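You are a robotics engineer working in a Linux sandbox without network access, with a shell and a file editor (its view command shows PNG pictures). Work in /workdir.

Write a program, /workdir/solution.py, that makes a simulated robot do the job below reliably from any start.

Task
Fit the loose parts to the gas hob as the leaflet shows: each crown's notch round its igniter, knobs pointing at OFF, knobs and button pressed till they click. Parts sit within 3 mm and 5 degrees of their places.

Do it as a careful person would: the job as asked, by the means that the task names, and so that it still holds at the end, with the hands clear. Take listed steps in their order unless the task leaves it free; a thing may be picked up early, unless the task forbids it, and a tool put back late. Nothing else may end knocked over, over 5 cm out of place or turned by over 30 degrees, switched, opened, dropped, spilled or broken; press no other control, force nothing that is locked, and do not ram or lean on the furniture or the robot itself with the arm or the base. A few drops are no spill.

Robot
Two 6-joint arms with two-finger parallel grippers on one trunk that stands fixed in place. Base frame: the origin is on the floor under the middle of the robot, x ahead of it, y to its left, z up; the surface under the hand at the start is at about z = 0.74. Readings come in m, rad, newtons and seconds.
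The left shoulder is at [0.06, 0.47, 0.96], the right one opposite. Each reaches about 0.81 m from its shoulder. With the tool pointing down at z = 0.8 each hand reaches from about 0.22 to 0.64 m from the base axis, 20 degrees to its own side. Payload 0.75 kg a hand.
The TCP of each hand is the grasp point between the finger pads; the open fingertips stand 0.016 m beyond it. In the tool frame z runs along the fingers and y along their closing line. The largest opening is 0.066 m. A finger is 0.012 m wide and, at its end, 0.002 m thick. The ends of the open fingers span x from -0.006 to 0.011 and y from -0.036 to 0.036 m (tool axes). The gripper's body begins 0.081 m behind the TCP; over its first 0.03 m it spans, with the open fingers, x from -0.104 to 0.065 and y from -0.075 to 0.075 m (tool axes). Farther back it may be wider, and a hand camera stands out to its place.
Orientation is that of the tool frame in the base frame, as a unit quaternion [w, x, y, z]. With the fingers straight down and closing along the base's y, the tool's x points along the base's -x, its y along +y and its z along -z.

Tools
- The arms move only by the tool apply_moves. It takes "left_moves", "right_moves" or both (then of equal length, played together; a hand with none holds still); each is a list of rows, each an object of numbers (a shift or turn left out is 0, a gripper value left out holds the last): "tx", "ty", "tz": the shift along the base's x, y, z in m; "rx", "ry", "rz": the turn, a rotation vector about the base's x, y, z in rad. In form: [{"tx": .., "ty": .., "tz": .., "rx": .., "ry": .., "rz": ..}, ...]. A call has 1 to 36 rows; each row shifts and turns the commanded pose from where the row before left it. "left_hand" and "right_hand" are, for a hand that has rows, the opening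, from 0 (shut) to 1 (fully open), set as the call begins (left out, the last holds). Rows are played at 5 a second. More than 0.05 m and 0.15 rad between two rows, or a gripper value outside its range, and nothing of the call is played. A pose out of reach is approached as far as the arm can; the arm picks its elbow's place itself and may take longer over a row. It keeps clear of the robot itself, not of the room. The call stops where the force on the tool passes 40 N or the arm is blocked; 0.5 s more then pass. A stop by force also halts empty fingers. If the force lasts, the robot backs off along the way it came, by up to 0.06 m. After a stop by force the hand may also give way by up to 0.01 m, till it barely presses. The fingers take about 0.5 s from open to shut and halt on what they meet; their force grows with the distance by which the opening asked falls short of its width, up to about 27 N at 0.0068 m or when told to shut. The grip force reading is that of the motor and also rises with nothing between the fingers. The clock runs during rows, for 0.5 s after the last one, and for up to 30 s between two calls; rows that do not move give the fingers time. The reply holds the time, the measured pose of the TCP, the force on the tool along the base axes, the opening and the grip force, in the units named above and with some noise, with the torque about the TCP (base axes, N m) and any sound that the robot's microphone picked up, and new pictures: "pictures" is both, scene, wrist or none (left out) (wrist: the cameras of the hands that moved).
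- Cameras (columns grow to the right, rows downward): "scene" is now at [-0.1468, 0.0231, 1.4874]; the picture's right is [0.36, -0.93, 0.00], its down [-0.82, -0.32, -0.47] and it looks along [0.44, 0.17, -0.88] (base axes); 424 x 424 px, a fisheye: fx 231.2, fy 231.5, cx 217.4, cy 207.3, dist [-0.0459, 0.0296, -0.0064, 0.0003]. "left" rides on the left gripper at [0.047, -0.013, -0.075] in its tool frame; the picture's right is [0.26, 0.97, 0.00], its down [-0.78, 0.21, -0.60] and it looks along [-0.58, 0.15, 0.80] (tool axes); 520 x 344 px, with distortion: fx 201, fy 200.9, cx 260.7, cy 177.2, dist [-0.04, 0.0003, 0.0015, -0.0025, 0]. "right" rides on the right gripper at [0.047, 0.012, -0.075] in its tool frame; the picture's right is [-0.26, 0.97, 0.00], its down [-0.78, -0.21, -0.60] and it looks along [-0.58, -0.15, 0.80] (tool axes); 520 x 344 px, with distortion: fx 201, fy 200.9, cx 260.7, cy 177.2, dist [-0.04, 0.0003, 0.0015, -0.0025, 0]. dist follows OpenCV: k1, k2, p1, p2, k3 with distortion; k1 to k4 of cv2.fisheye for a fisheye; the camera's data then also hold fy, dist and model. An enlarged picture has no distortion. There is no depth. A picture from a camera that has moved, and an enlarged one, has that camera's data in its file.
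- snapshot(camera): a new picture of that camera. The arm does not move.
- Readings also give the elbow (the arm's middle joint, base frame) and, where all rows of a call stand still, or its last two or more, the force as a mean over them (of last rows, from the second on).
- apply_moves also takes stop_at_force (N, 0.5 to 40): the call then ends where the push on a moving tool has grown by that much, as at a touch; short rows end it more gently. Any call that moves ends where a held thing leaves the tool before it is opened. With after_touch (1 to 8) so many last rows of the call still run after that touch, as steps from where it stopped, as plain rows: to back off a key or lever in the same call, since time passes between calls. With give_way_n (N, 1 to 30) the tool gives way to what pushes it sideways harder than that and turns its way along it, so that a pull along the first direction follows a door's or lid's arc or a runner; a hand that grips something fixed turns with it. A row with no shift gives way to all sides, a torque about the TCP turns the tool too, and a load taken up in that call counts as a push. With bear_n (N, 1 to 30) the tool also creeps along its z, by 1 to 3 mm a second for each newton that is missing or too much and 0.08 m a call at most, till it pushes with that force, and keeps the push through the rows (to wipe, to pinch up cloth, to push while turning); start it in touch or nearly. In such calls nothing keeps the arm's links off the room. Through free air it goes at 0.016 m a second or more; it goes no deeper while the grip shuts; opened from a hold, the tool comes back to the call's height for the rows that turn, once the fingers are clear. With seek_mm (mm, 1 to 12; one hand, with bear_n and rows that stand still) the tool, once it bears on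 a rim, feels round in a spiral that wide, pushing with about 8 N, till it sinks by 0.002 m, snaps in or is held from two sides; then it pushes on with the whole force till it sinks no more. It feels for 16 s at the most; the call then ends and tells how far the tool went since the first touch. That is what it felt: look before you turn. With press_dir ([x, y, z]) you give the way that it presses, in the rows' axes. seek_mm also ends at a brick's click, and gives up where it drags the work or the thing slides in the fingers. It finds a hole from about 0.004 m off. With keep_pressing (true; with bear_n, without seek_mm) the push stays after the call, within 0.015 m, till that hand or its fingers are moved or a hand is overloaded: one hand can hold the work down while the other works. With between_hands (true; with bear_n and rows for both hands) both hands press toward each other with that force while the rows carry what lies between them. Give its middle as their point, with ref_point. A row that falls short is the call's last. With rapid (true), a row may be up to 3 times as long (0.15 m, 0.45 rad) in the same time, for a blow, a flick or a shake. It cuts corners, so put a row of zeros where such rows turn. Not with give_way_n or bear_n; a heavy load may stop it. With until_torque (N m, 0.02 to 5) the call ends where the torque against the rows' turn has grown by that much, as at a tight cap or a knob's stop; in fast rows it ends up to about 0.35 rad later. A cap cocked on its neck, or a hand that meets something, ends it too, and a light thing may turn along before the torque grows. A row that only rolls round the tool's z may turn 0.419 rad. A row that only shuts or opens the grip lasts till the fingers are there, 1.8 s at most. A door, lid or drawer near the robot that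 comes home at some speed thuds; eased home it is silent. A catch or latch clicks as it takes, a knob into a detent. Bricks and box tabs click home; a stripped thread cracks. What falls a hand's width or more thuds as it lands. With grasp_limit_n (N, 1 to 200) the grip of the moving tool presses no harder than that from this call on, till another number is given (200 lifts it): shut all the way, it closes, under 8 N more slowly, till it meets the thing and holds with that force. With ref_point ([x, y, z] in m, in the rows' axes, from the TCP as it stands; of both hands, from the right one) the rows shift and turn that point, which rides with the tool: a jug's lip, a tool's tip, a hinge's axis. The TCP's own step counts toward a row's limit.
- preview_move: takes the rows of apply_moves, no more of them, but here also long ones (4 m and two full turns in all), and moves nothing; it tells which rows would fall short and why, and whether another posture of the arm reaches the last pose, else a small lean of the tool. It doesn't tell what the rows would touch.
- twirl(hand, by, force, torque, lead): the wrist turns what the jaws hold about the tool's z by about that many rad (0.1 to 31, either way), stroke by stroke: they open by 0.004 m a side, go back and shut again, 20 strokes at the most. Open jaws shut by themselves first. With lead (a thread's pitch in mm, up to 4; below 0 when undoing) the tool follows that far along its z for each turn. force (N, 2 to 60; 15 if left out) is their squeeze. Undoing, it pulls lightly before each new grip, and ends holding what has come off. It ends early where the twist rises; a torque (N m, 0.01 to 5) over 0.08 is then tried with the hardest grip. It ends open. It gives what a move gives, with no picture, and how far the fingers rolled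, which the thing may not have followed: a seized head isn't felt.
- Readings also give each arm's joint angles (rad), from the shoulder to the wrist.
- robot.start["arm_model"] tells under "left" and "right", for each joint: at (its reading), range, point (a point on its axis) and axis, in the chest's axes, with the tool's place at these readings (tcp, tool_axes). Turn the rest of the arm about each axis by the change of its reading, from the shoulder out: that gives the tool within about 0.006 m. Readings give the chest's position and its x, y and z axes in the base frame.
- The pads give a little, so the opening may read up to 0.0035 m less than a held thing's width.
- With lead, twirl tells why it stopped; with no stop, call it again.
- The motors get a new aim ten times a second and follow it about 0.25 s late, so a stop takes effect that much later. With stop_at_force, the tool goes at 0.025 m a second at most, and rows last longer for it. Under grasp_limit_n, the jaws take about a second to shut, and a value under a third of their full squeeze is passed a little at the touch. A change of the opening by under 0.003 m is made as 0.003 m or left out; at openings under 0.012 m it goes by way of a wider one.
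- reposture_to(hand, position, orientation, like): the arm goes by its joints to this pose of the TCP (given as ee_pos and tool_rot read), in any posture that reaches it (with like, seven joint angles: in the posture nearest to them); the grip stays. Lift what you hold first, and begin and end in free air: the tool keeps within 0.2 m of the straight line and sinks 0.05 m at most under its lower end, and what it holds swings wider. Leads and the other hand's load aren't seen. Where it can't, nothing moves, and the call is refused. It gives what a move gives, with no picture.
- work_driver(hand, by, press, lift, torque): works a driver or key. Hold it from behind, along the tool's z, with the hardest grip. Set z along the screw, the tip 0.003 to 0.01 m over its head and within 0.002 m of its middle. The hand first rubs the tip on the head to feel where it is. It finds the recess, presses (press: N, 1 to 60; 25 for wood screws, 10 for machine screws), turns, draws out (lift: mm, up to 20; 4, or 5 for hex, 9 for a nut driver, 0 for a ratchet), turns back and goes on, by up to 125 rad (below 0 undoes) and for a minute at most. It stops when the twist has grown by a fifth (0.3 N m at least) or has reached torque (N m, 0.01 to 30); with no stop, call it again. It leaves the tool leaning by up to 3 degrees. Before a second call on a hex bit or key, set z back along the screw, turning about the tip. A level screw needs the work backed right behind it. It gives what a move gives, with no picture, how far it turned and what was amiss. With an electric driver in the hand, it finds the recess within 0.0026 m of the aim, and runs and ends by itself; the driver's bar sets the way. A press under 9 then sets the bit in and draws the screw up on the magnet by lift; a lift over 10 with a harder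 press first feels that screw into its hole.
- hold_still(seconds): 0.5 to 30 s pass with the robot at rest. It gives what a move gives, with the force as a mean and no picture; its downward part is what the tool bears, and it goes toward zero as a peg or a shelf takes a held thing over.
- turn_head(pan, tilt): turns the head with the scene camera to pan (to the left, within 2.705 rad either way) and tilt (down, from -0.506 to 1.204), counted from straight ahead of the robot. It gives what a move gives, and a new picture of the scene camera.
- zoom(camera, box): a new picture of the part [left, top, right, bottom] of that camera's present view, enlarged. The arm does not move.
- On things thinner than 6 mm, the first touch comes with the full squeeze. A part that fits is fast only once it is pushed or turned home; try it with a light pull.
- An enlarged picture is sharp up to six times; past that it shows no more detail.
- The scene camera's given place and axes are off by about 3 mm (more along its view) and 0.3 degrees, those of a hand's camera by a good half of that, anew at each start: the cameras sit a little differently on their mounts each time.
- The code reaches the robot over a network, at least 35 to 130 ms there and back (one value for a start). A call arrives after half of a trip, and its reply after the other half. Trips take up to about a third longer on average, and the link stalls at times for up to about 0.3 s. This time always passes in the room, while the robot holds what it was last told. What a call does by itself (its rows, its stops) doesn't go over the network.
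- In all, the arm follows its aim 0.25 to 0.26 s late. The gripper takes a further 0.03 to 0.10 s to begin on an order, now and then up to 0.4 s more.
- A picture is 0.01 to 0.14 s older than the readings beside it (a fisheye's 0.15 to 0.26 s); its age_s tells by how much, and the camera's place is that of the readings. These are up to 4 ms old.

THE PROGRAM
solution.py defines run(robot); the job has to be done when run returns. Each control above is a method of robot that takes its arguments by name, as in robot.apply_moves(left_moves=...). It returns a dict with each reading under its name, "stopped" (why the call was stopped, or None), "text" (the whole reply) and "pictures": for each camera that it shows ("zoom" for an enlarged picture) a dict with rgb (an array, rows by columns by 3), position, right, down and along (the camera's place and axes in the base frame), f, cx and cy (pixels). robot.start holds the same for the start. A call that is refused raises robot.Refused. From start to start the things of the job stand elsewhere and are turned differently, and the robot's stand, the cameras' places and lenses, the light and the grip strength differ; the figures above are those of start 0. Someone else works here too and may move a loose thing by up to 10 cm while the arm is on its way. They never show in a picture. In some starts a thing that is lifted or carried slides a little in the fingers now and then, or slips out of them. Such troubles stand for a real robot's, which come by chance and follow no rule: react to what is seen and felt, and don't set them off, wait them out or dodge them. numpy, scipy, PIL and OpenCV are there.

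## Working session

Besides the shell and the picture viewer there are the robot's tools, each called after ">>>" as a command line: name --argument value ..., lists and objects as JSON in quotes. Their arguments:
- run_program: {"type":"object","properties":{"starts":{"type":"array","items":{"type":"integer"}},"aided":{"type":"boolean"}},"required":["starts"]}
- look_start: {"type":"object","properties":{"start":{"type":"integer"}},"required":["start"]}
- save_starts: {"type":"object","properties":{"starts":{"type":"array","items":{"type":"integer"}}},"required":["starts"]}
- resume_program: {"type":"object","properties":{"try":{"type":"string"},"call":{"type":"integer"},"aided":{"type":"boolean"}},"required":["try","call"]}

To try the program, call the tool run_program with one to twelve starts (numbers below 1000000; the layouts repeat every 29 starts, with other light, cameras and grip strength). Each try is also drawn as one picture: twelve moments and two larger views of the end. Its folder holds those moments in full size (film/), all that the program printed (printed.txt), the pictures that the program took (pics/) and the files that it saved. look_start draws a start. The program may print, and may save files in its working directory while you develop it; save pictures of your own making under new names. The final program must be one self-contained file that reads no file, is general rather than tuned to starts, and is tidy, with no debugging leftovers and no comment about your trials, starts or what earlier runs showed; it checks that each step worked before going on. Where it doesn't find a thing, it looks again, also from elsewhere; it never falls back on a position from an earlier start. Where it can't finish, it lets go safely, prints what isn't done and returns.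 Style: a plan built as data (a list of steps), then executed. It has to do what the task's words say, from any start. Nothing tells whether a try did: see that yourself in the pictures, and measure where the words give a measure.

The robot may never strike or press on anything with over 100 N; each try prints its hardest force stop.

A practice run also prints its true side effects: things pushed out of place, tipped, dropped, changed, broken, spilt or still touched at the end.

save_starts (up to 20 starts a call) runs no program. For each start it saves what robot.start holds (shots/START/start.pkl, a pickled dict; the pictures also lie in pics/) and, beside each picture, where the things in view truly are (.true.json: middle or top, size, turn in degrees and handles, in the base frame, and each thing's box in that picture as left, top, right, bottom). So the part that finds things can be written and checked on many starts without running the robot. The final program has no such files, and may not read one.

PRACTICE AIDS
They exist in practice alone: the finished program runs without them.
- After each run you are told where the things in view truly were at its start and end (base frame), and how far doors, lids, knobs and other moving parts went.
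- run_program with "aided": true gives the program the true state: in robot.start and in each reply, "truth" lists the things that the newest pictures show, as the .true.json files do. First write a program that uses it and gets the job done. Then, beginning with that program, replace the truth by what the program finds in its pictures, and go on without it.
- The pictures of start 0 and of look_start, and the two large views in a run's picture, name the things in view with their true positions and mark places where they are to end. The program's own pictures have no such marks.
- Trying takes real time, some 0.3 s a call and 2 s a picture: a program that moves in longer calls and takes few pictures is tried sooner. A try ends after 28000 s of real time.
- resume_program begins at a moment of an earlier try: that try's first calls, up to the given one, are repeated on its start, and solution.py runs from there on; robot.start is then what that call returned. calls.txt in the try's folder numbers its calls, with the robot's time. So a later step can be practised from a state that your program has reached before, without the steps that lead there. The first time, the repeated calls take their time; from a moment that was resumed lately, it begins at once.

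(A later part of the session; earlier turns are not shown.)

```bash
cd /workdir; ls; ls src dev; wc -l src/*; diff -r src src_bak5 && echo same; ls runs 2>/dev/null | tail -20
```

```text
dev
pics
runs
shots
solution.py
src
src_bak1
src_bak2
src_bak3
src_bak4
src_bak5
start0
tools
view
dev:
base0.py
bundle.py
camp.py
chk.py
drops.sh
e1.py
e2.py
e3.py
e4.py
e5.py
e6.py
e7.py
e8.py
ed.py
errdata.pkl
held.py
hist.py
hist2.py
hobfit.pkl
hook.py
ins.py
jumps.py
kin0.py
kn.py
lg.sh
lib.py
mk.sh
rec.py
sheet.py
sum.py
t1.py
t10.py
t11.py
t12.py
t13.py
t14.py
t15.py
t16.py
t17.py
t18.py
t19.py
t2.py
t20.py
t21.py
t22.py
t23.py
t24.py
t25.py
t26.py
t27.py
t28.py
t3.py
t30.py
t31.py
t32.py
t33.py
t34.py
t35.py
t36.py
t37.py
t4.py
t40.py
t41.py
t42.py
t5.py
t6.py
t7.py
t8.py
t9.py
v0.py
vf.py
x1.py
x_camp.py
x_drop.py
x_flip.py
x_flip2.py
x_right.py
x_topple.py

src:
a_head.py
b_picture.py
c_edges.py
d_gripper.py
e_arm.py
f_hob.py
g_parts.py
h_arm.py
i_room.py
j_plan.py
k_move.py
l_find.py
m_job.py
   130 src/a_head.py
    77 src/b_picture.py
   233 src/c_edges.py
    61 src/d_gripper.py
    54 src/e_arm.py
    68 src/f_hob.py
   401 src/g_parts.py
   289 src/h_arm.py
   277 src/i_room.py
    51 src/j_plan.py
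    73 src/k_move.py
   243 src/l_find.py
   318 src/m_job.py
  2275 total
same
025_start5
025_start6
025_start7
026_start1
026_start2
027_start2
028_start1
028_start3
028_start4
028_start5
029_start58
029_start62
029_start65
029_start67
029_start68
029_start69
029_start70
029_start71
029_start72
029_start73
```

```bash
cd /workdir; cat src/a_head.py src/h_arm.py src/k_move.py
```

```text
"""Fits the loose parts of a gas hob in the order of its leaflet.

Every part and the hob itself are known as edge models. The head camera finds
them roughly; the hand cameras fit the models closely, which also tells how
far each hand truly lies from its readings. The job is a list of steps (see
PLAN); each step is done, checked in a picture and repeated if need be.
"""
import itertools
import re
from dataclasses import dataclass, field
from functools import cached_property

import cv2
import numpy as np
from scipy import ndimage
from scipy.spatial.transform import Rotation

MM = 0.001
DEG = np.pi / 180
UP = np.array([0.0, 0.0, 1.0])


class Trouble(Exception):
    """Something didn't go as planned; the step is taken up again from what can be seen."""


# ------------------------------------------------------------------ poses

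def turn(vector):
    return Rotation.from_rotvec(vector).as_matrix()


def turn_of(matrix):
    return Rotation.from_matrix(matrix).as_rotvec()


def about_x(angle):
    return turn([angle, 0, 0])


def about_y(angle):
    return turn([0, angle, 0])


def about_z(angle):
    return turn([0, 0, angle])


def mm(*values):
    return np.array(values, float) * MM


def pose(position=(0, 0, 0), rotation=np.eye(3)):
    matrix = np.eye(4)
    matrix[:3, :3] = rotation
    matrix[:3, 3] = position
    return matrix


def inverse(a):
    return pose(-a[:3, :3].T @ a[:3, 3], a[:3, :3].T)


def carry(a, points):
    """The points, given in the frame a, in the frame that a is given in."""
    return np.asarray(points) @ a[:3, :3].T + a[:3, 3]


def shifted(a, shift):
    return pose(a[:3, 3] + shift, a[:3, :3])


def turned(a, angle):
    """The pose a, turned about its own z."""
    return a @ pose(rotation=about_z(angle))


def nudged(a, twist):
    """The pose a, shifted and turned about its own origin in the outer axes."""
    return pose(a[:3, 3] + twist[:3], turn(twist[3:]) @ a[:3, :3])


def gap(a, b):
    """The twist with which nudged() takes a to b."""
    return np.r_[b[:3, 3] - a[:3, 3], turn_of(b[:3, :3] @ a[:3, :3].T)]


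def wrap(angle, period=2 * np.pi):
    return (angle + period / 2) % period - period / 2


def heading(a):
    return np.arctan2(a[1, 0] - a[0, 1], a[0, 0] + a[1, 1])


def upright(a, height):
    return pose([*a[:2, 3], height], about_z(heading(a)))


def lean(a):
    return np.arccos(np.clip(a[2, 2], -1, 1))


def norm(vector):
    return np.linalg.norm(vector, axis=-1)


def unit(vector):
    return vector / (norm(vector)[..., None] + 1e-12)


def both_axes(rotation):
    """Takes twists from the axes of a frame to those that its rotation is given in."""
    return np.kron(np.eye(2), rotation)


def lever(arm):
    """Takes a twist about one point to the same motion about a point that far from it."""
    matrix = np.eye(6)
    matrix[:3, 3:] = np.cross(np.eye(3), arm).T
    return matrix


def spread(shift, tilt, yaw=None, rise=None):
    """A covariance of twists from the sizes of its parts."""
    sizes = [shift, shift, shift if rise is None else rise,
             tilt, tilt, tilt if yaw is None else yaw]
    return np.diag(np.square(sizes))


# ------------------------------------------------------------------- arms

ROW_KEYS = ("tx", "ty", "tz", "rx", "ry", "rz")
# What the readings may miss: each joint's zero, the arm's place, and a rest that changes with posture.
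LASTING_ERRORS = np.r_[np.array([1.2, 0.5, 0.7, 3.5, 3.0, 3.5]) * DEG, mm(10, 10, 10)]
PASSING_ERRORS = np.r_[mm(0.7, 0.7, 0.7), np.full(3, 0.3 * DEG)]
READING_GRAIN = 0.4 * MM
STIFFNESS = np.array([43.0, 265.0, 227.0, 10.0, 37.0, 10.0])      # of the joints, in N m per rad


class Link:
    """The robot, with its newest readings and the sounds that have not been attended to."""

    def __init__(self, robot):
        self.robot = robot
        self.readings = robot.start
        self.sounds = []

    def call(self, name, **arguments):
        try:
            reply = getattr(self.robot, name)(**arguments)
        except self.robot.Refused as refusal:
            raise Trouble(f"{name} was refused: {refusal}") from refusal
        if "left_ee_pos" in reply:
            self.readings = reply
        self.sounds += re.findall("snap|pop", str(reply.get("heard")))
        return reply

    def picture(self, camera, box=None):
        if box is None:
            return Picture(self.call("snapshot", camera=camera)["pictures"][camera])
        return Picture(self.call("zoom", camera=camera, box=box)["pictures"]["zoom"])


class Arm:
    """An arm that is moved by true poses; its camera teaches it the errors of its readings."""

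    def __init__(self, link, name):
        self.link, self.name = link, name
        start = link.robot.start
        self.kinematics = Kinematics(start["arm_model"][name], np.array(start["chest position"]))
        self.home = pose([0.27, self.kinematics.shoulder[1], 1.08], DOWN)
        self.errors = np.zeros(15)
        self.covariance = np.diag(np.square(np.r_[LASTING_ERRORS, PASSING_ERRORS]))
        self.slack = np.zeros(6)
        self.seen_from = self.reading
        self.lens = Picture(start["pictures"][name])
        self.told_mount = inverse(self.reading) @ self.lens.camera
        self.mount, self.mount_matched = self.told_mount, 0.5
        self.fit_mount(self.lens)

    @property
    def reading(self):
        w, x, y, z = self.link.readings[f"{self.name}_tool_rot"]
        return pose(self.link.readings[f"{self.name}_ee_pos"], Rotation.from_quat([x, y, z, w]).as_matrix())

    @property
    def joints(self):
        return self.kinematics.solve(self.reading)[0]

    @property
    def opening(self):
        return self.link.readings[f"{self.name}_grip_width"]

    @property
    def wrench(self):
        return np.r_[self.link.readings[f"{self.name}_ft_force"], self.link.readings[f"{self.name}_ft_torque"]]

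    @property
    def tool(self):
        return self._true(self.reading, self.errors)[0]

    def _true(self, reading, errors):
        """The true pose that goes with a reading, and how it depends on the errors."""
        tool, jacobian = self.kinematics.forward(self.kinematics.solve(reading)[0] + errors[:6])
        return nudged(shifted(tool, errors[6:9]), errors[9:]), np.c_[jacobian, np.eye(6)[:, :3], np.eye(6)]

    def joints_for(self, tools):
        """The joint readings at these true poses, and the reach that is left there."""
        tools = np.array(tools)
        tools[..., :3, 3] -= self.errors[6:9] + self.errors[9:12]
        tools[..., :3, :3] = turn(-self.errors[12:]) @ tools[..., :3, :3]
        joints, reach = self.kinematics.solve(tools)
        return joints - self.errors[:6], reach

    def inward(self, tools):
        """The level direction from these poses toward the shoulder."""
        return unit((self.kinematics.shoulder - tools[..., :3, 3]) * [1, 1, 0])

    # Seeing

    def fit_mount(self, picture):
        """Finds where the camera sits on the hand by how the fingers show in its picture."""
        fit = fit_shape([picture], finger_shape(self.opening), inverse(self.told_mount),
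                        spread(2.5 * MM, 0.25 * DEG), keep=12)
        if fit.matched > self.mount_matched:
            self.mount, self.mount_matched = inverse(fit.place), fit.matched

    def look(self, points=None):
        """A picture, enlarged on the points if there are any, whose camera stands where it is believed to be."""
        self.lens.camera = self.tool @ self.mount
        picture = self.link.picture(self.name, None if points is None else self.lens.frame(points, 6))
        picture.reading = picture.camera @ inverse(self.told_mount)
        moved = gap(self.seen_from, picture.reading)
        kept = np.r_[np.ones(9), np.full(6, np.exp(-0.02 - norm(moved[:3]) / 0.2 - norm(moved[3:])))]
        self.errors *= kept
        self.covariance *= np.outer(kept, kept)
        self.covariance[9:, 9:] += np.diag((1 - kept[9:] ** 2) * PASSING_ERRORS ** 2)
        self.covariance[9:12, 9:12] += np.eye(3) * READING_GRAIN ** 2 * (norm(moved[:3]) > 0.2 * MM)
        self.seen_from = picture.reading
        picture.camera = self._true(picture.reading, self.errors)[0] @ self.mount
        picture.cover(finger_blocks(self.opening), inverse(self.mount))
        return picture

    def _view(self, reading, errors, place):
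        """A place of the room in the camera's frame, and how that depends on the errors."""
        tool, jacobian = self._true(reading, errors)
        camera = tool @ self.mount
        axes = both_axes(camera[:3, :3].T)
        return inverse(camera) @ place, -axes @ lever(place[:3, 3] - tool[:3, 3]) @ jacobian, axes

    def expect(self, picture, place, doubt):
        """Where a thing should stand in the camera's frame, and the covariance of that."""
        expected, jacobian, axes = self._view(picture.reading, self.errors, place)
        return expected, jacobian @ self.covariance @ jacobian.T + axes @ doubt @ axes.T

    def learn(self, pictures, place, doubt, fit):
        """Corrects the errors by a fit that began from expect(); gives the thing's place in the room."""
        reading, errors = pictures[0].reading, self.errors
        for _ in range(3):
            expected, jacobian, axes = self._view(reading, errors, place)
            total = jacobian @ self.covariance @ jacobian.T + axes @ doubt @ axes.T
            gain = self.covariance @ jacobian.T @ np.linalg.inv(total)
            errors = self.errors + gain @ (gap(expected, fit.place) + jacobian @ (errors - self.errors))
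        self.errors = errors
        self.covariance = self.covariance - gain @ (total - fit.covariance) @ gain.T
        camera = self._true(reading, errors)[0] @ self.mount
        for picture in pictures:
            picture.camera = camera
        return camera @ fit.place

    # Moving

    def _play(self, path, rest=0, opening=None, **options):
        """Plays a path of poses as read, which begins at the present one."""
        rows = []
        for start, end in zip(path, path[1:]):
            twist = gap(start, end)
            count = int(max(norm(twist[:3]) / 0.04, norm(twist[3:]) / 0.14)) + 1
            rows += [dict(zip(ROW_KEYS, map(float, twist / count)))] * count
        rows += [{"tx": 0.0}] * rest
        if opening is not None:
            options[f"{self.name}_hand"] = float(np.clip(opening / WIDEST, 0, 1))
        for first in range(0, len(rows), 36):
            reply = self.link.call("apply_moves", **{f"{self.name}_moves": rows[first:first + 36]}, **options)
            if reply["stopped"]:
                self.slack = np.zeros(6)
                if "left the tool" in reply["stopped"]:
                    raise Trouble("the part slipped out of the fingers")
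                break
        return reply

    def _band(self):
        """How far each joint's command can change before friction lets the joint follow."""
        wrist = carry(self.reading, [0, 0, -self.kinematics.hand]) - self.kinematics.shoulder
        return np.array([0.003, 0.026 * norm(wrist[:2]), 0.004, 0.001, 0.001, 0.001])

    def follow(self, tools, pressing=False, **options):
        """Moves through these true poses, taking up the slack of the joints' friction.

        A pressing move adds to the push that the last one has left; any other begins by easing it.
        """
        before, band = self.joints, self._band()
        goals = self.joints_for(tools)[0]
        slack, last, aims = self.slack if pressing else np.clip(self.slack, -band, band), before, [before + self.slack]
        for k, goal in enumerate(goals):
            way = np.sign(goal - last)
            slack = np.where(np.abs(goal - last) > 0.0015, way * np.maximum(way * slack, band), slack)
            aims += [last + slack] * (k == 0) + [goal + slack]
            last = goal
        reply = self._play([self.kinematics.forward(aim)[0] for aim in aims], **options)
        moved = self.joints - before
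        self.slack = slack + last - self.joints
        if not pressing:
            self.slack = np.where((np.abs(moved) > 0.0025) & (len(goals) == 1),
                                  np.sign(moved) * band, np.clip(self.slack, -band, band))
        if reply["stopped"]:
            self.slack = np.zeros(6)
        return reply

    def line(self, tool, step=0.03, **options):
        """Moves straight to a true pose."""
        start = self.tool
        twist = gap(start, tool)
        count = int(max(norm(twist[:3]) / step, norm(twist[3:]) / 0.12)) + 1
        return self.follow([nudged(start, twist * (k + 1) / count) for k in range(count)], **options)

    def settle(self, tool, aside=0.7 * MM, upright=1.5 * MM, tries=6):
        """Repeats a move till the hand is there; tells whether it is."""
        for attempt in range(tries + 1):
            miss = gap(self.tool, tool)
            if norm(miss[:2]) < aside and abs(miss[2]) < upright and norm(miss[3:]) < 10 * aside:
                return True
            if attempt < tries:
                self.line(tool)
        return False

    def steer(self, point, target, **options):
        """Brings a point of the tool to a near target: up or down by the arm, aside by the wrist, which sticks less."""
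        tool = self.tool
        wrist = carry(tool, [0, 0, -self.kinematics.hand])
        swing = turn(np.cross(UP, target - carry(tool, point)) / (carry(tool, point) - wrist)[2])
        tool = pose(wrist - swing @ wrist, swing) @ tool
        return self.line(shifted(tool, target - carry(tool, point)), step=6 * MM, **options)

    def trim(self, point, target, aside, tries=4):
        """Steers a point of the tool till it is right above or below the target."""
        for _ in range(tries):
            present = carry(self.tool, point)
            if norm((target - present)[:2]) < aside:
                return
            self.steer(point, np.r_[target[:2], present[2]])

    def lower(self, point, target):
        """Takes a point of the tool down to a target by short steps, till it sticks; gives the height that is left."""
        left, stalls = carry(self.tool, point)[2] - target[2], 0
        for _ in range(12):
            before = left
            self.steer(point, target + max(before - 3.5 * MM, -1.5 * MM) * UP, pressing=True)
            left = carry(self.tool, point)[2] - target[2]
            stalls = stalls + 1 + (self.wrench[2] > 7) if before - left < 0.8 * MM else 0
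            if left < 1.2 * MM or stalls >= 2:
                break
        return left

    def _lead(self, point, force):
        """How far the joints' commands lie beyond them while a point of the tool presses down with this force."""
        tool, jacobian = self.kinematics.forward(self.joints + self.errors[:6])
        wound = -force * (lever(tool[:3, :3] @ point) @ jacobian)[2] / STIFFNESS
        return wound + np.sign(wound) * np.minimum(self._band(), 3 * np.abs(wound))

    def feel_for_hole(self, point):
        self._play([self.reading], rest=3, bear_n=3, seek_mm=3, press_dir=[0, 0, -1])
        self.slack = self._lead(point, 3)

    def push(self, point, force):
        """Presses a point of the tool straight down with about this force; the next move eases it again."""
        before, wound = self.joints, self._lead(point, force)
        felt = -self.wrench @ self.kinematics.forward(before)[1] / STIFFNESS
        aims = before + self.slack + np.linspace(0, wound - felt, 5)
        reply = self._play([self.kinematics.forward(aim)[0] for aim in aims], rest=3)
        self.slack = np.zeros(6) if reply["stopped"] else aims[-1] - self.joints
        return reply

    def arc(self, goal, bow):
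        """True poses from here to the goal, with the wrist swinging round the shoulder, drawn in on the way by bow."""
        ends = []
        for tool in (self.tool, goal):
            wrist = carry(tool, [0, 0, -self.kinematics.hand]) - self.kinematics.shoulder
            waist, yaw = np.arctan2(wrist[1], wrist[0]), heading(tool[:3, :3] @ DOWN)
            swing = turn_of(about_z(-yaw) @ tool[:3, :3] @ DOWN)
            ends.append(np.r_[norm(wrist[:2]), waist, tool[2, 3], wrap(yaw - waist), swing])
        change = ends[1] - ends[0]
        travel = norm(change[:3] * [1, max(ends[0][0], ends[1][0]), 1]) + 0.2 * norm(change[4:])
        count = int(max(travel / 0.032, (abs(change[1] + change[3]) + norm(change[4:])) / 0.12)) + 1
        tools = []
        for share in np.linspace(0, 1, count + 1):
            radius, waist, height, yaw, *swing = ends[0] + share * change
            rotation = about_z(waist + yaw) @ turn(swing) @ DOWN
            position = (self.kinematics.shoulder + about_z(waist)[:, 0] * (radius - bow * np.sin(np.pi * share))
                        + rotation[:, 2] * self.kinematics.hand)
            tools.append(pose([*position[:2], height], rotation))
        return np.array(tools)

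    def untangle(self):
        """Takes a wrist that has turned over on the way back to its usual posture, high over the table."""
        if np.abs(np.array(self.link.readings[f"{self.name}_joint angles"])[TURNING] - self.joints).max() > 1:
            self._play([self.reading, shifted(self.reading, mm(0, 0, 100))])
            try:
                self.link.call("reposture_to", hand=self.name, position=self.home[:3, 3].tolist(),
                               orientation=[0, 0, 1, 0], like=[0, -0.5, 0, 2, 0, 1.65, 0])
            except Trouble:
                self.follow(self.arc(self.home, 0))
            self.slack = np.zeros(6)

    def grip(self, opening):
        return self._play([self.reading], rest=3, opening=opening)


# ---------------------------------------------------------- getting about

LEAST_REACH = 15 * MM     # an arm that is stretched farther on its way reads forces that aren't there


@dataclass
class Hold:
    arm: Arm
    part: Part
    grip: np.ndarray          # the part's place in the tool's frame


class Mover:
    """Moves one arm at a time over the table, while the other one waits high up."""

    def __init__(self, robot):
        self.link = Link(robot)
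        self.arms = [Arm(self.link, name) for name in ("left", "right")]
        self.out = list(self.arms)
        self.room = None
        self.held = None

    def route(self, arm, goal, opening, margin):
        """A short way to a pose that spares the arm's reach, as low over everything as is safe."""
        points, part = hand_points(opening)[0], None
        if self.held:
            part = self.held.part
            points = np.vstack([points, carry(self.held.grip, np.vstack(part.kind.blocks))])
        terrain, routes = self.room and Terrain(self.room, without=part), []
        for bow in mm(0, 40, 100):
            tools = arm.arc(goal, bow)
            if terrain:
                lift = terrain.depths(tools, points, 3).max(axis=-1)
                needed = ndimage.maximum_filter1d(tools[:, 2, 3] + np.minimum(lift + margin, 0.1), 3)
                ridge = np.minimum(np.maximum.accumulate(needed), np.maximum.accumulate(needed[::-1])[::-1])
                tools[:, 2, 3] = np.maximum(tools[:, 2, 3], ridge)
            reach = arm.joints_for(tools)[1]
            tools[:, :3, 3] += arm.inward(tools) * np.maximum(LEAST_REACH - reach, 0)[:, None]
            cost = norm(np.diff(tools[:, :3, 3], axis=0)).sum() + 0.04 * np.exp(-reach / LEAST_REACH).sum()
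            routes.append((cost, [*tools, goal]))
        return min(routes, key=lambda route: route[0])[1]

    def cross(self, arm, goal, opening=None):
        """Moves to a pose; after a stop, by a higher way."""
        for margin in mm(6, 25, 45):
            route = self.route(arm, goal, max(arm.opening, opening or 0), margin)
            stopped = arm.follow(route, opening=opening)["stopped"]
            arm.untangle()
            miss = gap(arm.tool, goal)
            if not stopped and norm(miss[:3]) < 40 * MM and norm(miss[3:]) < 20 * DEG:
                return
        raise Trouble(f"the {arm.name} arm didn't get through")

    def park(self, but=None):
        for arm in [arm for arm in self.out if arm is not but]:
            self.cross(arm, arm.home)
            self.out.remove(arm)

    def travel(self, arm, goal, opening=None):
        self.park(but=arm)
        self.out = [arm]
        self.cross(arm, goal, opening)

    def views(self, point, distance, count, facing=UP):
        """Brings a hand's camera to one good place after another for seeing a point, and yields its arm."""
        terrain = Terrain(self.room)
        views = [(cost + 0.3 * (arm not in self.out), arm, tool)
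                 for arm in self.arms for cost, tool in viewpoints(arm, terrain, point, distance, facing)]
        for _, arm, tool in sorted(views, key=lambda view: view[0])[:count]:
            self.travel(arm, tool, WIDEST)
            yield arm
```

```bash
cd /workdir; cat src/j_plan.py src/m_job.py
```

```text
# --------------------------------------------------------------- the plan

@dataclass(frozen=True, eq=False)
class Step:
    name: str
    kind: Kind
    seat: np.ndarray          # in the hob's frame
    depth: float              # how far above its seat the part begins to go in
    entry: float              # from how far above it the part goes straight down
    play: float               # how far aside it may seem to lie
    after: str = None         # the step whose part this one covers

    def offset(self, room, part):
        """A part's shift from the seat, its tilt and its turn."""
        place = inverse(room.hob @ self.seat) @ part.place
        return place[:3, 3], lean(place), wrap(heading(place), self.kind.period) if self.kind.period else 0.0

    def is_near(self, room, part):
        return part.kind is self.kind and norm(self.offset(room, part)[0]) < 15 * MM

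    def covers(self, room):
        """The parts that have been put over this step's own."""
        return [part for part in room.parts
                if part.step and part.step.after == self.name and part.step.is_near(room, part)]


# Of each sort, the seat farthest from the loose parts comes first, so that nothing is carried over a fitted part.
# The igniters stand toward the front of their burners; the OFF marks lie behind the spindles.
CROWN_STEPS = [Step(f"{b.name} crown", CROWNS[b.size], pose(b.centre + mm(0, 0, 2.6), about_z(np.pi)), *mm(5, 21, 2.6))
               for b in BURNERS]
CAP_STEPS = [Step(f"{b.name} cap", CAPS[b.size], pose(b.centre + mm(0, 0, 18)), *mm(6, 15, 2.6), f"{b.name} crown")
             for b in BURNERS]
LATER_STEPS = [
    *(Step(f"{b.name} pan support", SUPPORT, pose(b.centre + mm(0, 0, 2.5), about_z(np.pi / 4)), *mm(3.3, 25, 3.5),
           f"{b.name} cap") for b in reversed(BURNERS)),
    *(Step(f"{name} knob", KNOB, pose(centre + mm(0, 0, 3.3)), *mm(10.5, 20, 3.5)) for name, centre in SPINDLES.items()),
    Step("spark button", BUTTON, pose(SPARK_STEM + mm(0, 0, 3.7)), *mm(7.5, 17, 3.5)),
]
STEPS = CROWN_STEPS + CAP_STEPS + LATER_STEPS
KINDS = list(dict.fromkeys(step.kind for step in STEPS))

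# A step that comes again is checked, and put right if need be. A jolt may turn a bare
# crown, so each is checked before and after its cap goes on; in the end all steps are.
PLAN = [
    *CROWN_STEPS,
    *(step for crown, cap in zip(CROWN_STEPS, CAP_STEPS) for step in (crown, cap, crown)),
    *LATER_STEPS,
    *STEPS,
]


# ---------------------------------------------------------------- the job

# How a part may have slid and swivelled in the fingers, in the tool's axes.
IN_HAND = np.diag(np.square(np.r_[mm(3, 1, 3), np.array([2, 15, 3]) * DEG]))
# What passes as seated, within the 3 mm and 5 degrees that are allowed; a part that turns freely is set closer.
ABOVE, ASKEW, ASKEW_IF_FREE = 2.3 * MM, 4 * DEG, 2 * DEG
TRIES = 16                # the most actions for one step


class Job(Finder):
    """Handles the parts."""

    def __init__(self, robot):
        super().__init__(robot)
        self.done = set()
        self.undone = set()       # steps whose parts have just been taken off again
        self.tries = dict.fromkeys(STEPS, 0)
        self.troubles = dict.fromkeys(STEPS, "not seen to be right")
        self.heard = {step: [] for step in STEPS}
        self.misses = []          # arms and tool poses with which a part wasn't got

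    @property
    def clicked(self):
        return self.link.sounds[-1:] == ["snap"]

    # Taking and leaving

    def approach(self, leg):
        """Brings the open fingers right above a part, measuring it on the way; gives the height left to its hold."""
        arm, part, planned = leg.arm, leg.part, leg.part.place
        clear = (part.kind.height - part.kind.hold + 16 * MM) * UP
        self.travel(arm, shifted(planned @ leg.grasp @ pose([0, 0, -0.05]), mm(0, 0, 15)), part.kind.approach)
        for keep, above in ((3, 6 * MM), (1, 0)):
            if not self.measure(arm, part, keep):
                self.lose(part)
            change = gap(planned, part.place)
            if norm(change[:3]) > 15 * MM or norm(change[3:]) > 12 * DEG:
                raise Trouble(f"the {part.kind.name} lies otherwise than planned for")
            arm.settle(shifted(part.place @ leg.grasp, clear + above * UP), 2 * MM, 3.5 * MM)
        return clear

    def take(self, leg):
        arm, part, kind = leg.arm, leg.part, leg.part.kind
        clear = self.approach(leg)
        tool = part.place @ leg.grasp
        hold = carry(tool, PAD)
        arm.steer(PAD, hold + clear - mm(0, 0, 5))
        arm.trim(PAD, hold, 0.6 * MM)
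        for _ in range(3):
            arm.steer(PAD, hold)
            miss = hold - carry(arm.tool, PAD)
            if norm(miss[:2]) < 1.2 * MM and abs(miss[2]) < 1.3 * MM:
                break
        arm.grip(0)
        if abs(arm.opening + 1.8 * MM - kind.span(leg.grasp)) > 2.5 * MM:
            self.misses.append((arm, tool))
            self.let_go(arm, kind.approach)
            raise Trouble(f"the fingers missed the {kind.name}")
        grip = inverse(arm.tool) @ part.place
        grip[1, 3] -= carry(grip @ leg.grasp, PAD)[1]       # the fingers have centred it
        self.held = Hold(arm, part, grip)

    def lift(self):
        """Raises the part in hand. One that lies too far out for that is drawn nearer; one that is stuck is let go."""
        arm, part = self.held.arm, self.held.part
        if self.room.way_out(part).any():
            arm.settle(shifted(arm.tool, self.room.way_out(part) + 2 * MM * UP), 2 * MM, 3 * MM, tries=3)
        before = arm.tool
        for nearer in mm(0, 15, 30) if self.room.stands(part.place) else [0]:
            arm.line(shifted(before, 30 * MM * UP + nearer * arm.inward(before)))
            if arm.tool[2, 3] - before[2, 3] > 10 * MM:
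                return
        self.let_go(arm, part.kind.release)
        raise Trouble(f"the {part.kind.name} is stuck")

    def let_go(self, arm, opening):
        arm.line(arm.tool)
        arm.grip(opening)
        self.held = None
        arm.line(shifted(arm.tool, mm(0, 0, 30)))

    def measure_held(self):
        """Finds how the part lies in the fingers, and where they are over the hob."""
        arm, part, grip = self.held.arm, self.held.part, self.held.grip
        part.place = arm.tool @ grip
        close = arm.look(part.surroundings)
        axes = both_axes(arm.mount[:3, :3].T) @ lever(grip[:3, 3] - PAD)
        fit, _ = part.kind.fit(close, inverse(arm.mount) @ grip, axes @ IN_HAND @ axes.T, 8, part.turn_known)
        if fit.matched < TRACKED:
            raise Trouble(f"the {part.kind.name} doesn't lie in the fingers as it should")
        self.held.grip = arm.mount @ fit.place
        self.place_by_hob(arm, part, close, fit)

    def over(self, goal, height):
        """The tool's pose that holds the part this high over a place."""
        return shifted(goal @ inverse(self.held.grip), height * UP)

    def line_up(self, leg, height):
        """Brings the part in hand right over its goal, making up for how it lies in the fingers."""
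        arm, terrain = leg.arm, Terrain(self.room, without=leg.part)
        for _ in range(4):
            self.measure_held()
            if hand_costs(arm, self.over(leg.goal, 0)[None], terrain, leg.part.kind.release) > max(7, leg.cost + 2):
                raise Trouble(f"the {leg.part.kind.name} has slid too far in the fingers")
            miss = gap(arm.tool, self.over(leg.goal, height))
            arm.settle(self.over(leg.goal, height), 1.5 * MM, 2.5 * MM)
            if not leg.final or (norm(miss[:3]) < 5 * MM and norm(miss[3:]) < 2 * DEG):
                return

    def set_down(self, goal, result=None):
        """Lowers the part in hand on a free spot that it hangs over."""
        arm, part = self.held.arm, self.held.part
        arm.lower(self.held.grip[:3, 3], goal[:3, 3])
        part.place = upright(goal, self.room.floor(goal[:3, 3]))
        if result:
            part.kind, part.place, part.turn_known = result.kind, result.place, result.turn_known
        self.let_go(arm, part.kind.release)

    def put_aside(self):
        """Leaves the part in hand on a free spot nearby, with the hand turned as it is."""
        self.lift()
        arm, part = self.held.arm, self.held.part
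        place, terrain = arm.tool @ self.held.grip, Terrain(self.room, without=part)
        goals = free_spots(self.room, part.kind, terrain, [place[:3, 3]])[:150]
        goals[:, :3, :3] = place[:3, :3]
        goals[:, 2, 3] += part.kind.radius * np.sin(lean(place))
        costs = hand_costs(arm, goals @ inverse(self.held.grip), terrain, part.kind.release)
        goal = goals[np.argmin(costs + 5 * norm(goals[:, :3, 3] - place[:3, 3]))]
        self.travel(arm, self.over(goal, 35 * MM))
        arm.settle(self.over(goal, 12 * MM), 2 * MM, 3 * MM)
        part.turn_known = not part.kind.period
        self.set_down(goal)

    # Fitting

    def insert(self, step, goal):
        """Lowers the part in hand into its seat; tells whether a picture shows that it has gone in."""
        arm, foot, seat = self.held.arm, self.held.grip[:3, 3], goal[:3, 3]
        inside = min(step.depth - 1.2 * MM, 3.5 * MM)
        arm.steer(foot, seat + (step.depth + 3 * MM) * UP)
        arm.trim(foot, seat, 0.4 * MM)
        if arm.lower(foot, seat) > inside:
            arm.feel_for_hole(foot)
        self.measure_held()
        miss = self.held.part.place[:3, 3] - seat
        return miss[2] < inside and norm(miss[:2]) < 3.5 * MM

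    def bring(self, step, part, direct=True):
        """Takes a part to its seat, or a leg nearer to it."""
        if not part.turn_known and not self.examine(part):
            self.lose(part)
        if part.kind is step.kind:
            seat = self.room.hob @ step.seat
            leg = choose_leg(self.arms, self.room, part, seat, self.misses, direct and part.turn_known)
        else:
            leg = choose_tipping(self.arms, self.room, part)
        if leg.cost > HIGHEST_COST:
            self.give_up(part)
        arm, entry = leg.arm, step.entry if leg.final else 12 * MM
        self.take(leg)
        self.lift()
        self.travel(arm, self.over(leg.goal, entry + 25 * MM))
        for _ in range(3):
            self.line_up(leg, entry)
            if not leg.final:
                return self.set_down(leg.goal, leg.result)
            if self.insert(step, leg.goal):
                return self.let_go(arm, part.kind.release)
            self.lift()
        raise Trouble(f"the {part.kind.name} doesn't go into its seat")

    def uncover(self, step, part):
        """Takes off the uppermost of the parts that lie over a step's own."""
        while step.covers(self.room):
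            part = step.covers(self.room)[0]
            step = part.step
        self.done.discard(step)
        self.undone.add(step)
        self.bring(step, part, direct=False)

    def twist(self, step, part):
        """Turns a seated part toward its right heading."""
        def goal():
            return turned(part.place, -np.clip(step.offset(self.room, part)[2], -45 * DEG, 45 * DEG))

        leg = choose_grasp(self.arms, self.room, part, [part.place, goal()], part.kind.approach)
        if leg.cost > HIGHEST_COST:
            return self.bring(step, part)
        self.take(leg)
        self.measure_held()
        leg.arm.settle(self.over(goal(), 0), MM, 2 * MM, tries=3)
        part.place = leg.arm.tool @ self.held.grip
        self.let_go(leg.arm, part.kind.release)

    def press_home(self, step, part):
        """Presses on the top of a seated part with the shut fingers, harder and harder till it clicks."""
        leg = choose_grasp(self.arms, self.room, part, [part.place], part.kind.approach)
        if leg.cost > HIGHEST_COST:
            raise Trouble(f"no hand can get at the {step.name}")
        arm = leg.arm
        self.approach(leg)
        arm.grip(0)
        arm.trim(TIP, part.top, MM)
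        arm.lower(TIP, part.top)
        for force in range(10, 40, 5):
            if self.clicked or norm(carry(arm.tool, TIP) - part.top) > 7 * MM or arm.push(TIP, force)["stopped"]:
                break
        arm.line(shifted(arm.tool, mm(0, 0, 35)))

    # Steps

    def remedy(self, step, part):
        """What has to be done about a part that has been measured at its seat; None if it is right."""
        shift, tilt, yaw = step.offset(self.room, part)
        covered = step.covers(self.room)
        free = not covered and not self.clicked and part.kind is not SUPPORT
        ease = 1.5 if covered or part.kind.clicks else 1
        if norm(shift[:2]) > ease * step.play or abs(shift[2]) > ease * ABOVE or tilt > ease * 3 * DEG:
            return self.uncover if covered else self.bring
        if abs(yaw) > (ASKEW_IF_FREE if free else ASKEW):
            return self.twist if free else self.uncover if covered else self.bring
        return self.press_home if part.kind.clicks and not self.clicked else None

    def inspect(self, step, part):
        """The remedy for a part at its seat; what looks amiss is looked at from a second side.

        A covered part has passed before and shows little, so it takes both views to reject it.
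        """
        remedies = []
        for _ in self.sights(part, slant=0.35):
            remedies.append(self.remedy(step, part))
            if remedies[-1] in (None, self.press_home) or len(remedies) == 2:
                return remedies[-1]
        if step.covers(self.room):
            return None
        return remedies[-1] if remedies else self.lose(part)

    def part_for(self, step):
        """The step's own part, else the free one that is easiest to fit; None if there is none."""
        def effort(part):
            if part.step or step.is_near(self.room, part):
                return 0
            return 1 + choose_leg(self.arms, self.room, part, self.room.hob @ step.seat).cost

        own = [part for part in self.room.parts if part.step is step]
        free = [part for part in self.room.parts if part.kind.proper is step.kind and not (part.step or part.given_up)]
        part = min(own or free, key=effort, default=None)
        if part:
            part.step = step
        return part

    def recover(self):
        """Frees the hand after a trouble, and looks for a part that has been lost."""
        if self.held:
            arm, part = self.held.arm, self.held.part
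            arm.grip(0)
            part.place = arm.tool @ self.held.grip
            if arm.opening < 0.5 * part.kind.width:
                self.held = None
                self.lose(part)
            self.put_aside()
        if self.lost_at is not None:
            self.find(len(self.room.parts) + 1)

    def do(self, step):
        """Works at a step till a picture shows that it is done, or it has been tried often enough."""
        self.link.sounds = self.heard[step]
        self.done.discard(step)
        for part in self.room.parts:
            part.given_up = False
        while self.tries[step] < TRIES:
            try:
                self.recover()
                part = self.part_for(step)
                if not part:
                    self.troubles[step] = f"no {step.kind.name} was found that a hand can get at"
                    return
                action = self.inspect(step, part) if step.is_near(self.room, part) else self.bring
                if not action:
                    self.done.add(step)
                    return
                action(step, part)
            except Trouble as trouble:
                self.troubles[step] = str(trouble)
            self.tries[step] += 1

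    def work(self, plan):
        """Goes through the plan, and back in it to any part that had to be taken off again."""
        position = 0
        while position < len(plan):
            step = plan[position]
            if step.after in (None, *(done.name for done in self.done)):
                self.do(step)
            position = min([position + 1, *map(plan.index, self.undone)])
            self.undone.clear()

    def withdraw(self):
        """Puts down what is still in hand and takes both hands out of the way."""
        for _ in range(3):
            try:
                if self.held:
                    self.recover()
                return self.park()
            except Trouble as trouble:
                print(f"While withdrawing: {trouble}")


def run(robot):
    job = Job(robot)
    try:
        job.survey()
        job.work(PLAN)
    except Trouble as trouble:
        print(f"Stopped: {trouble}")
    job.withdraw()
    for step in STEPS:
        if step not in job.done:
            print(f"Not done: {step.name} ({job.troubles[step]})")
```

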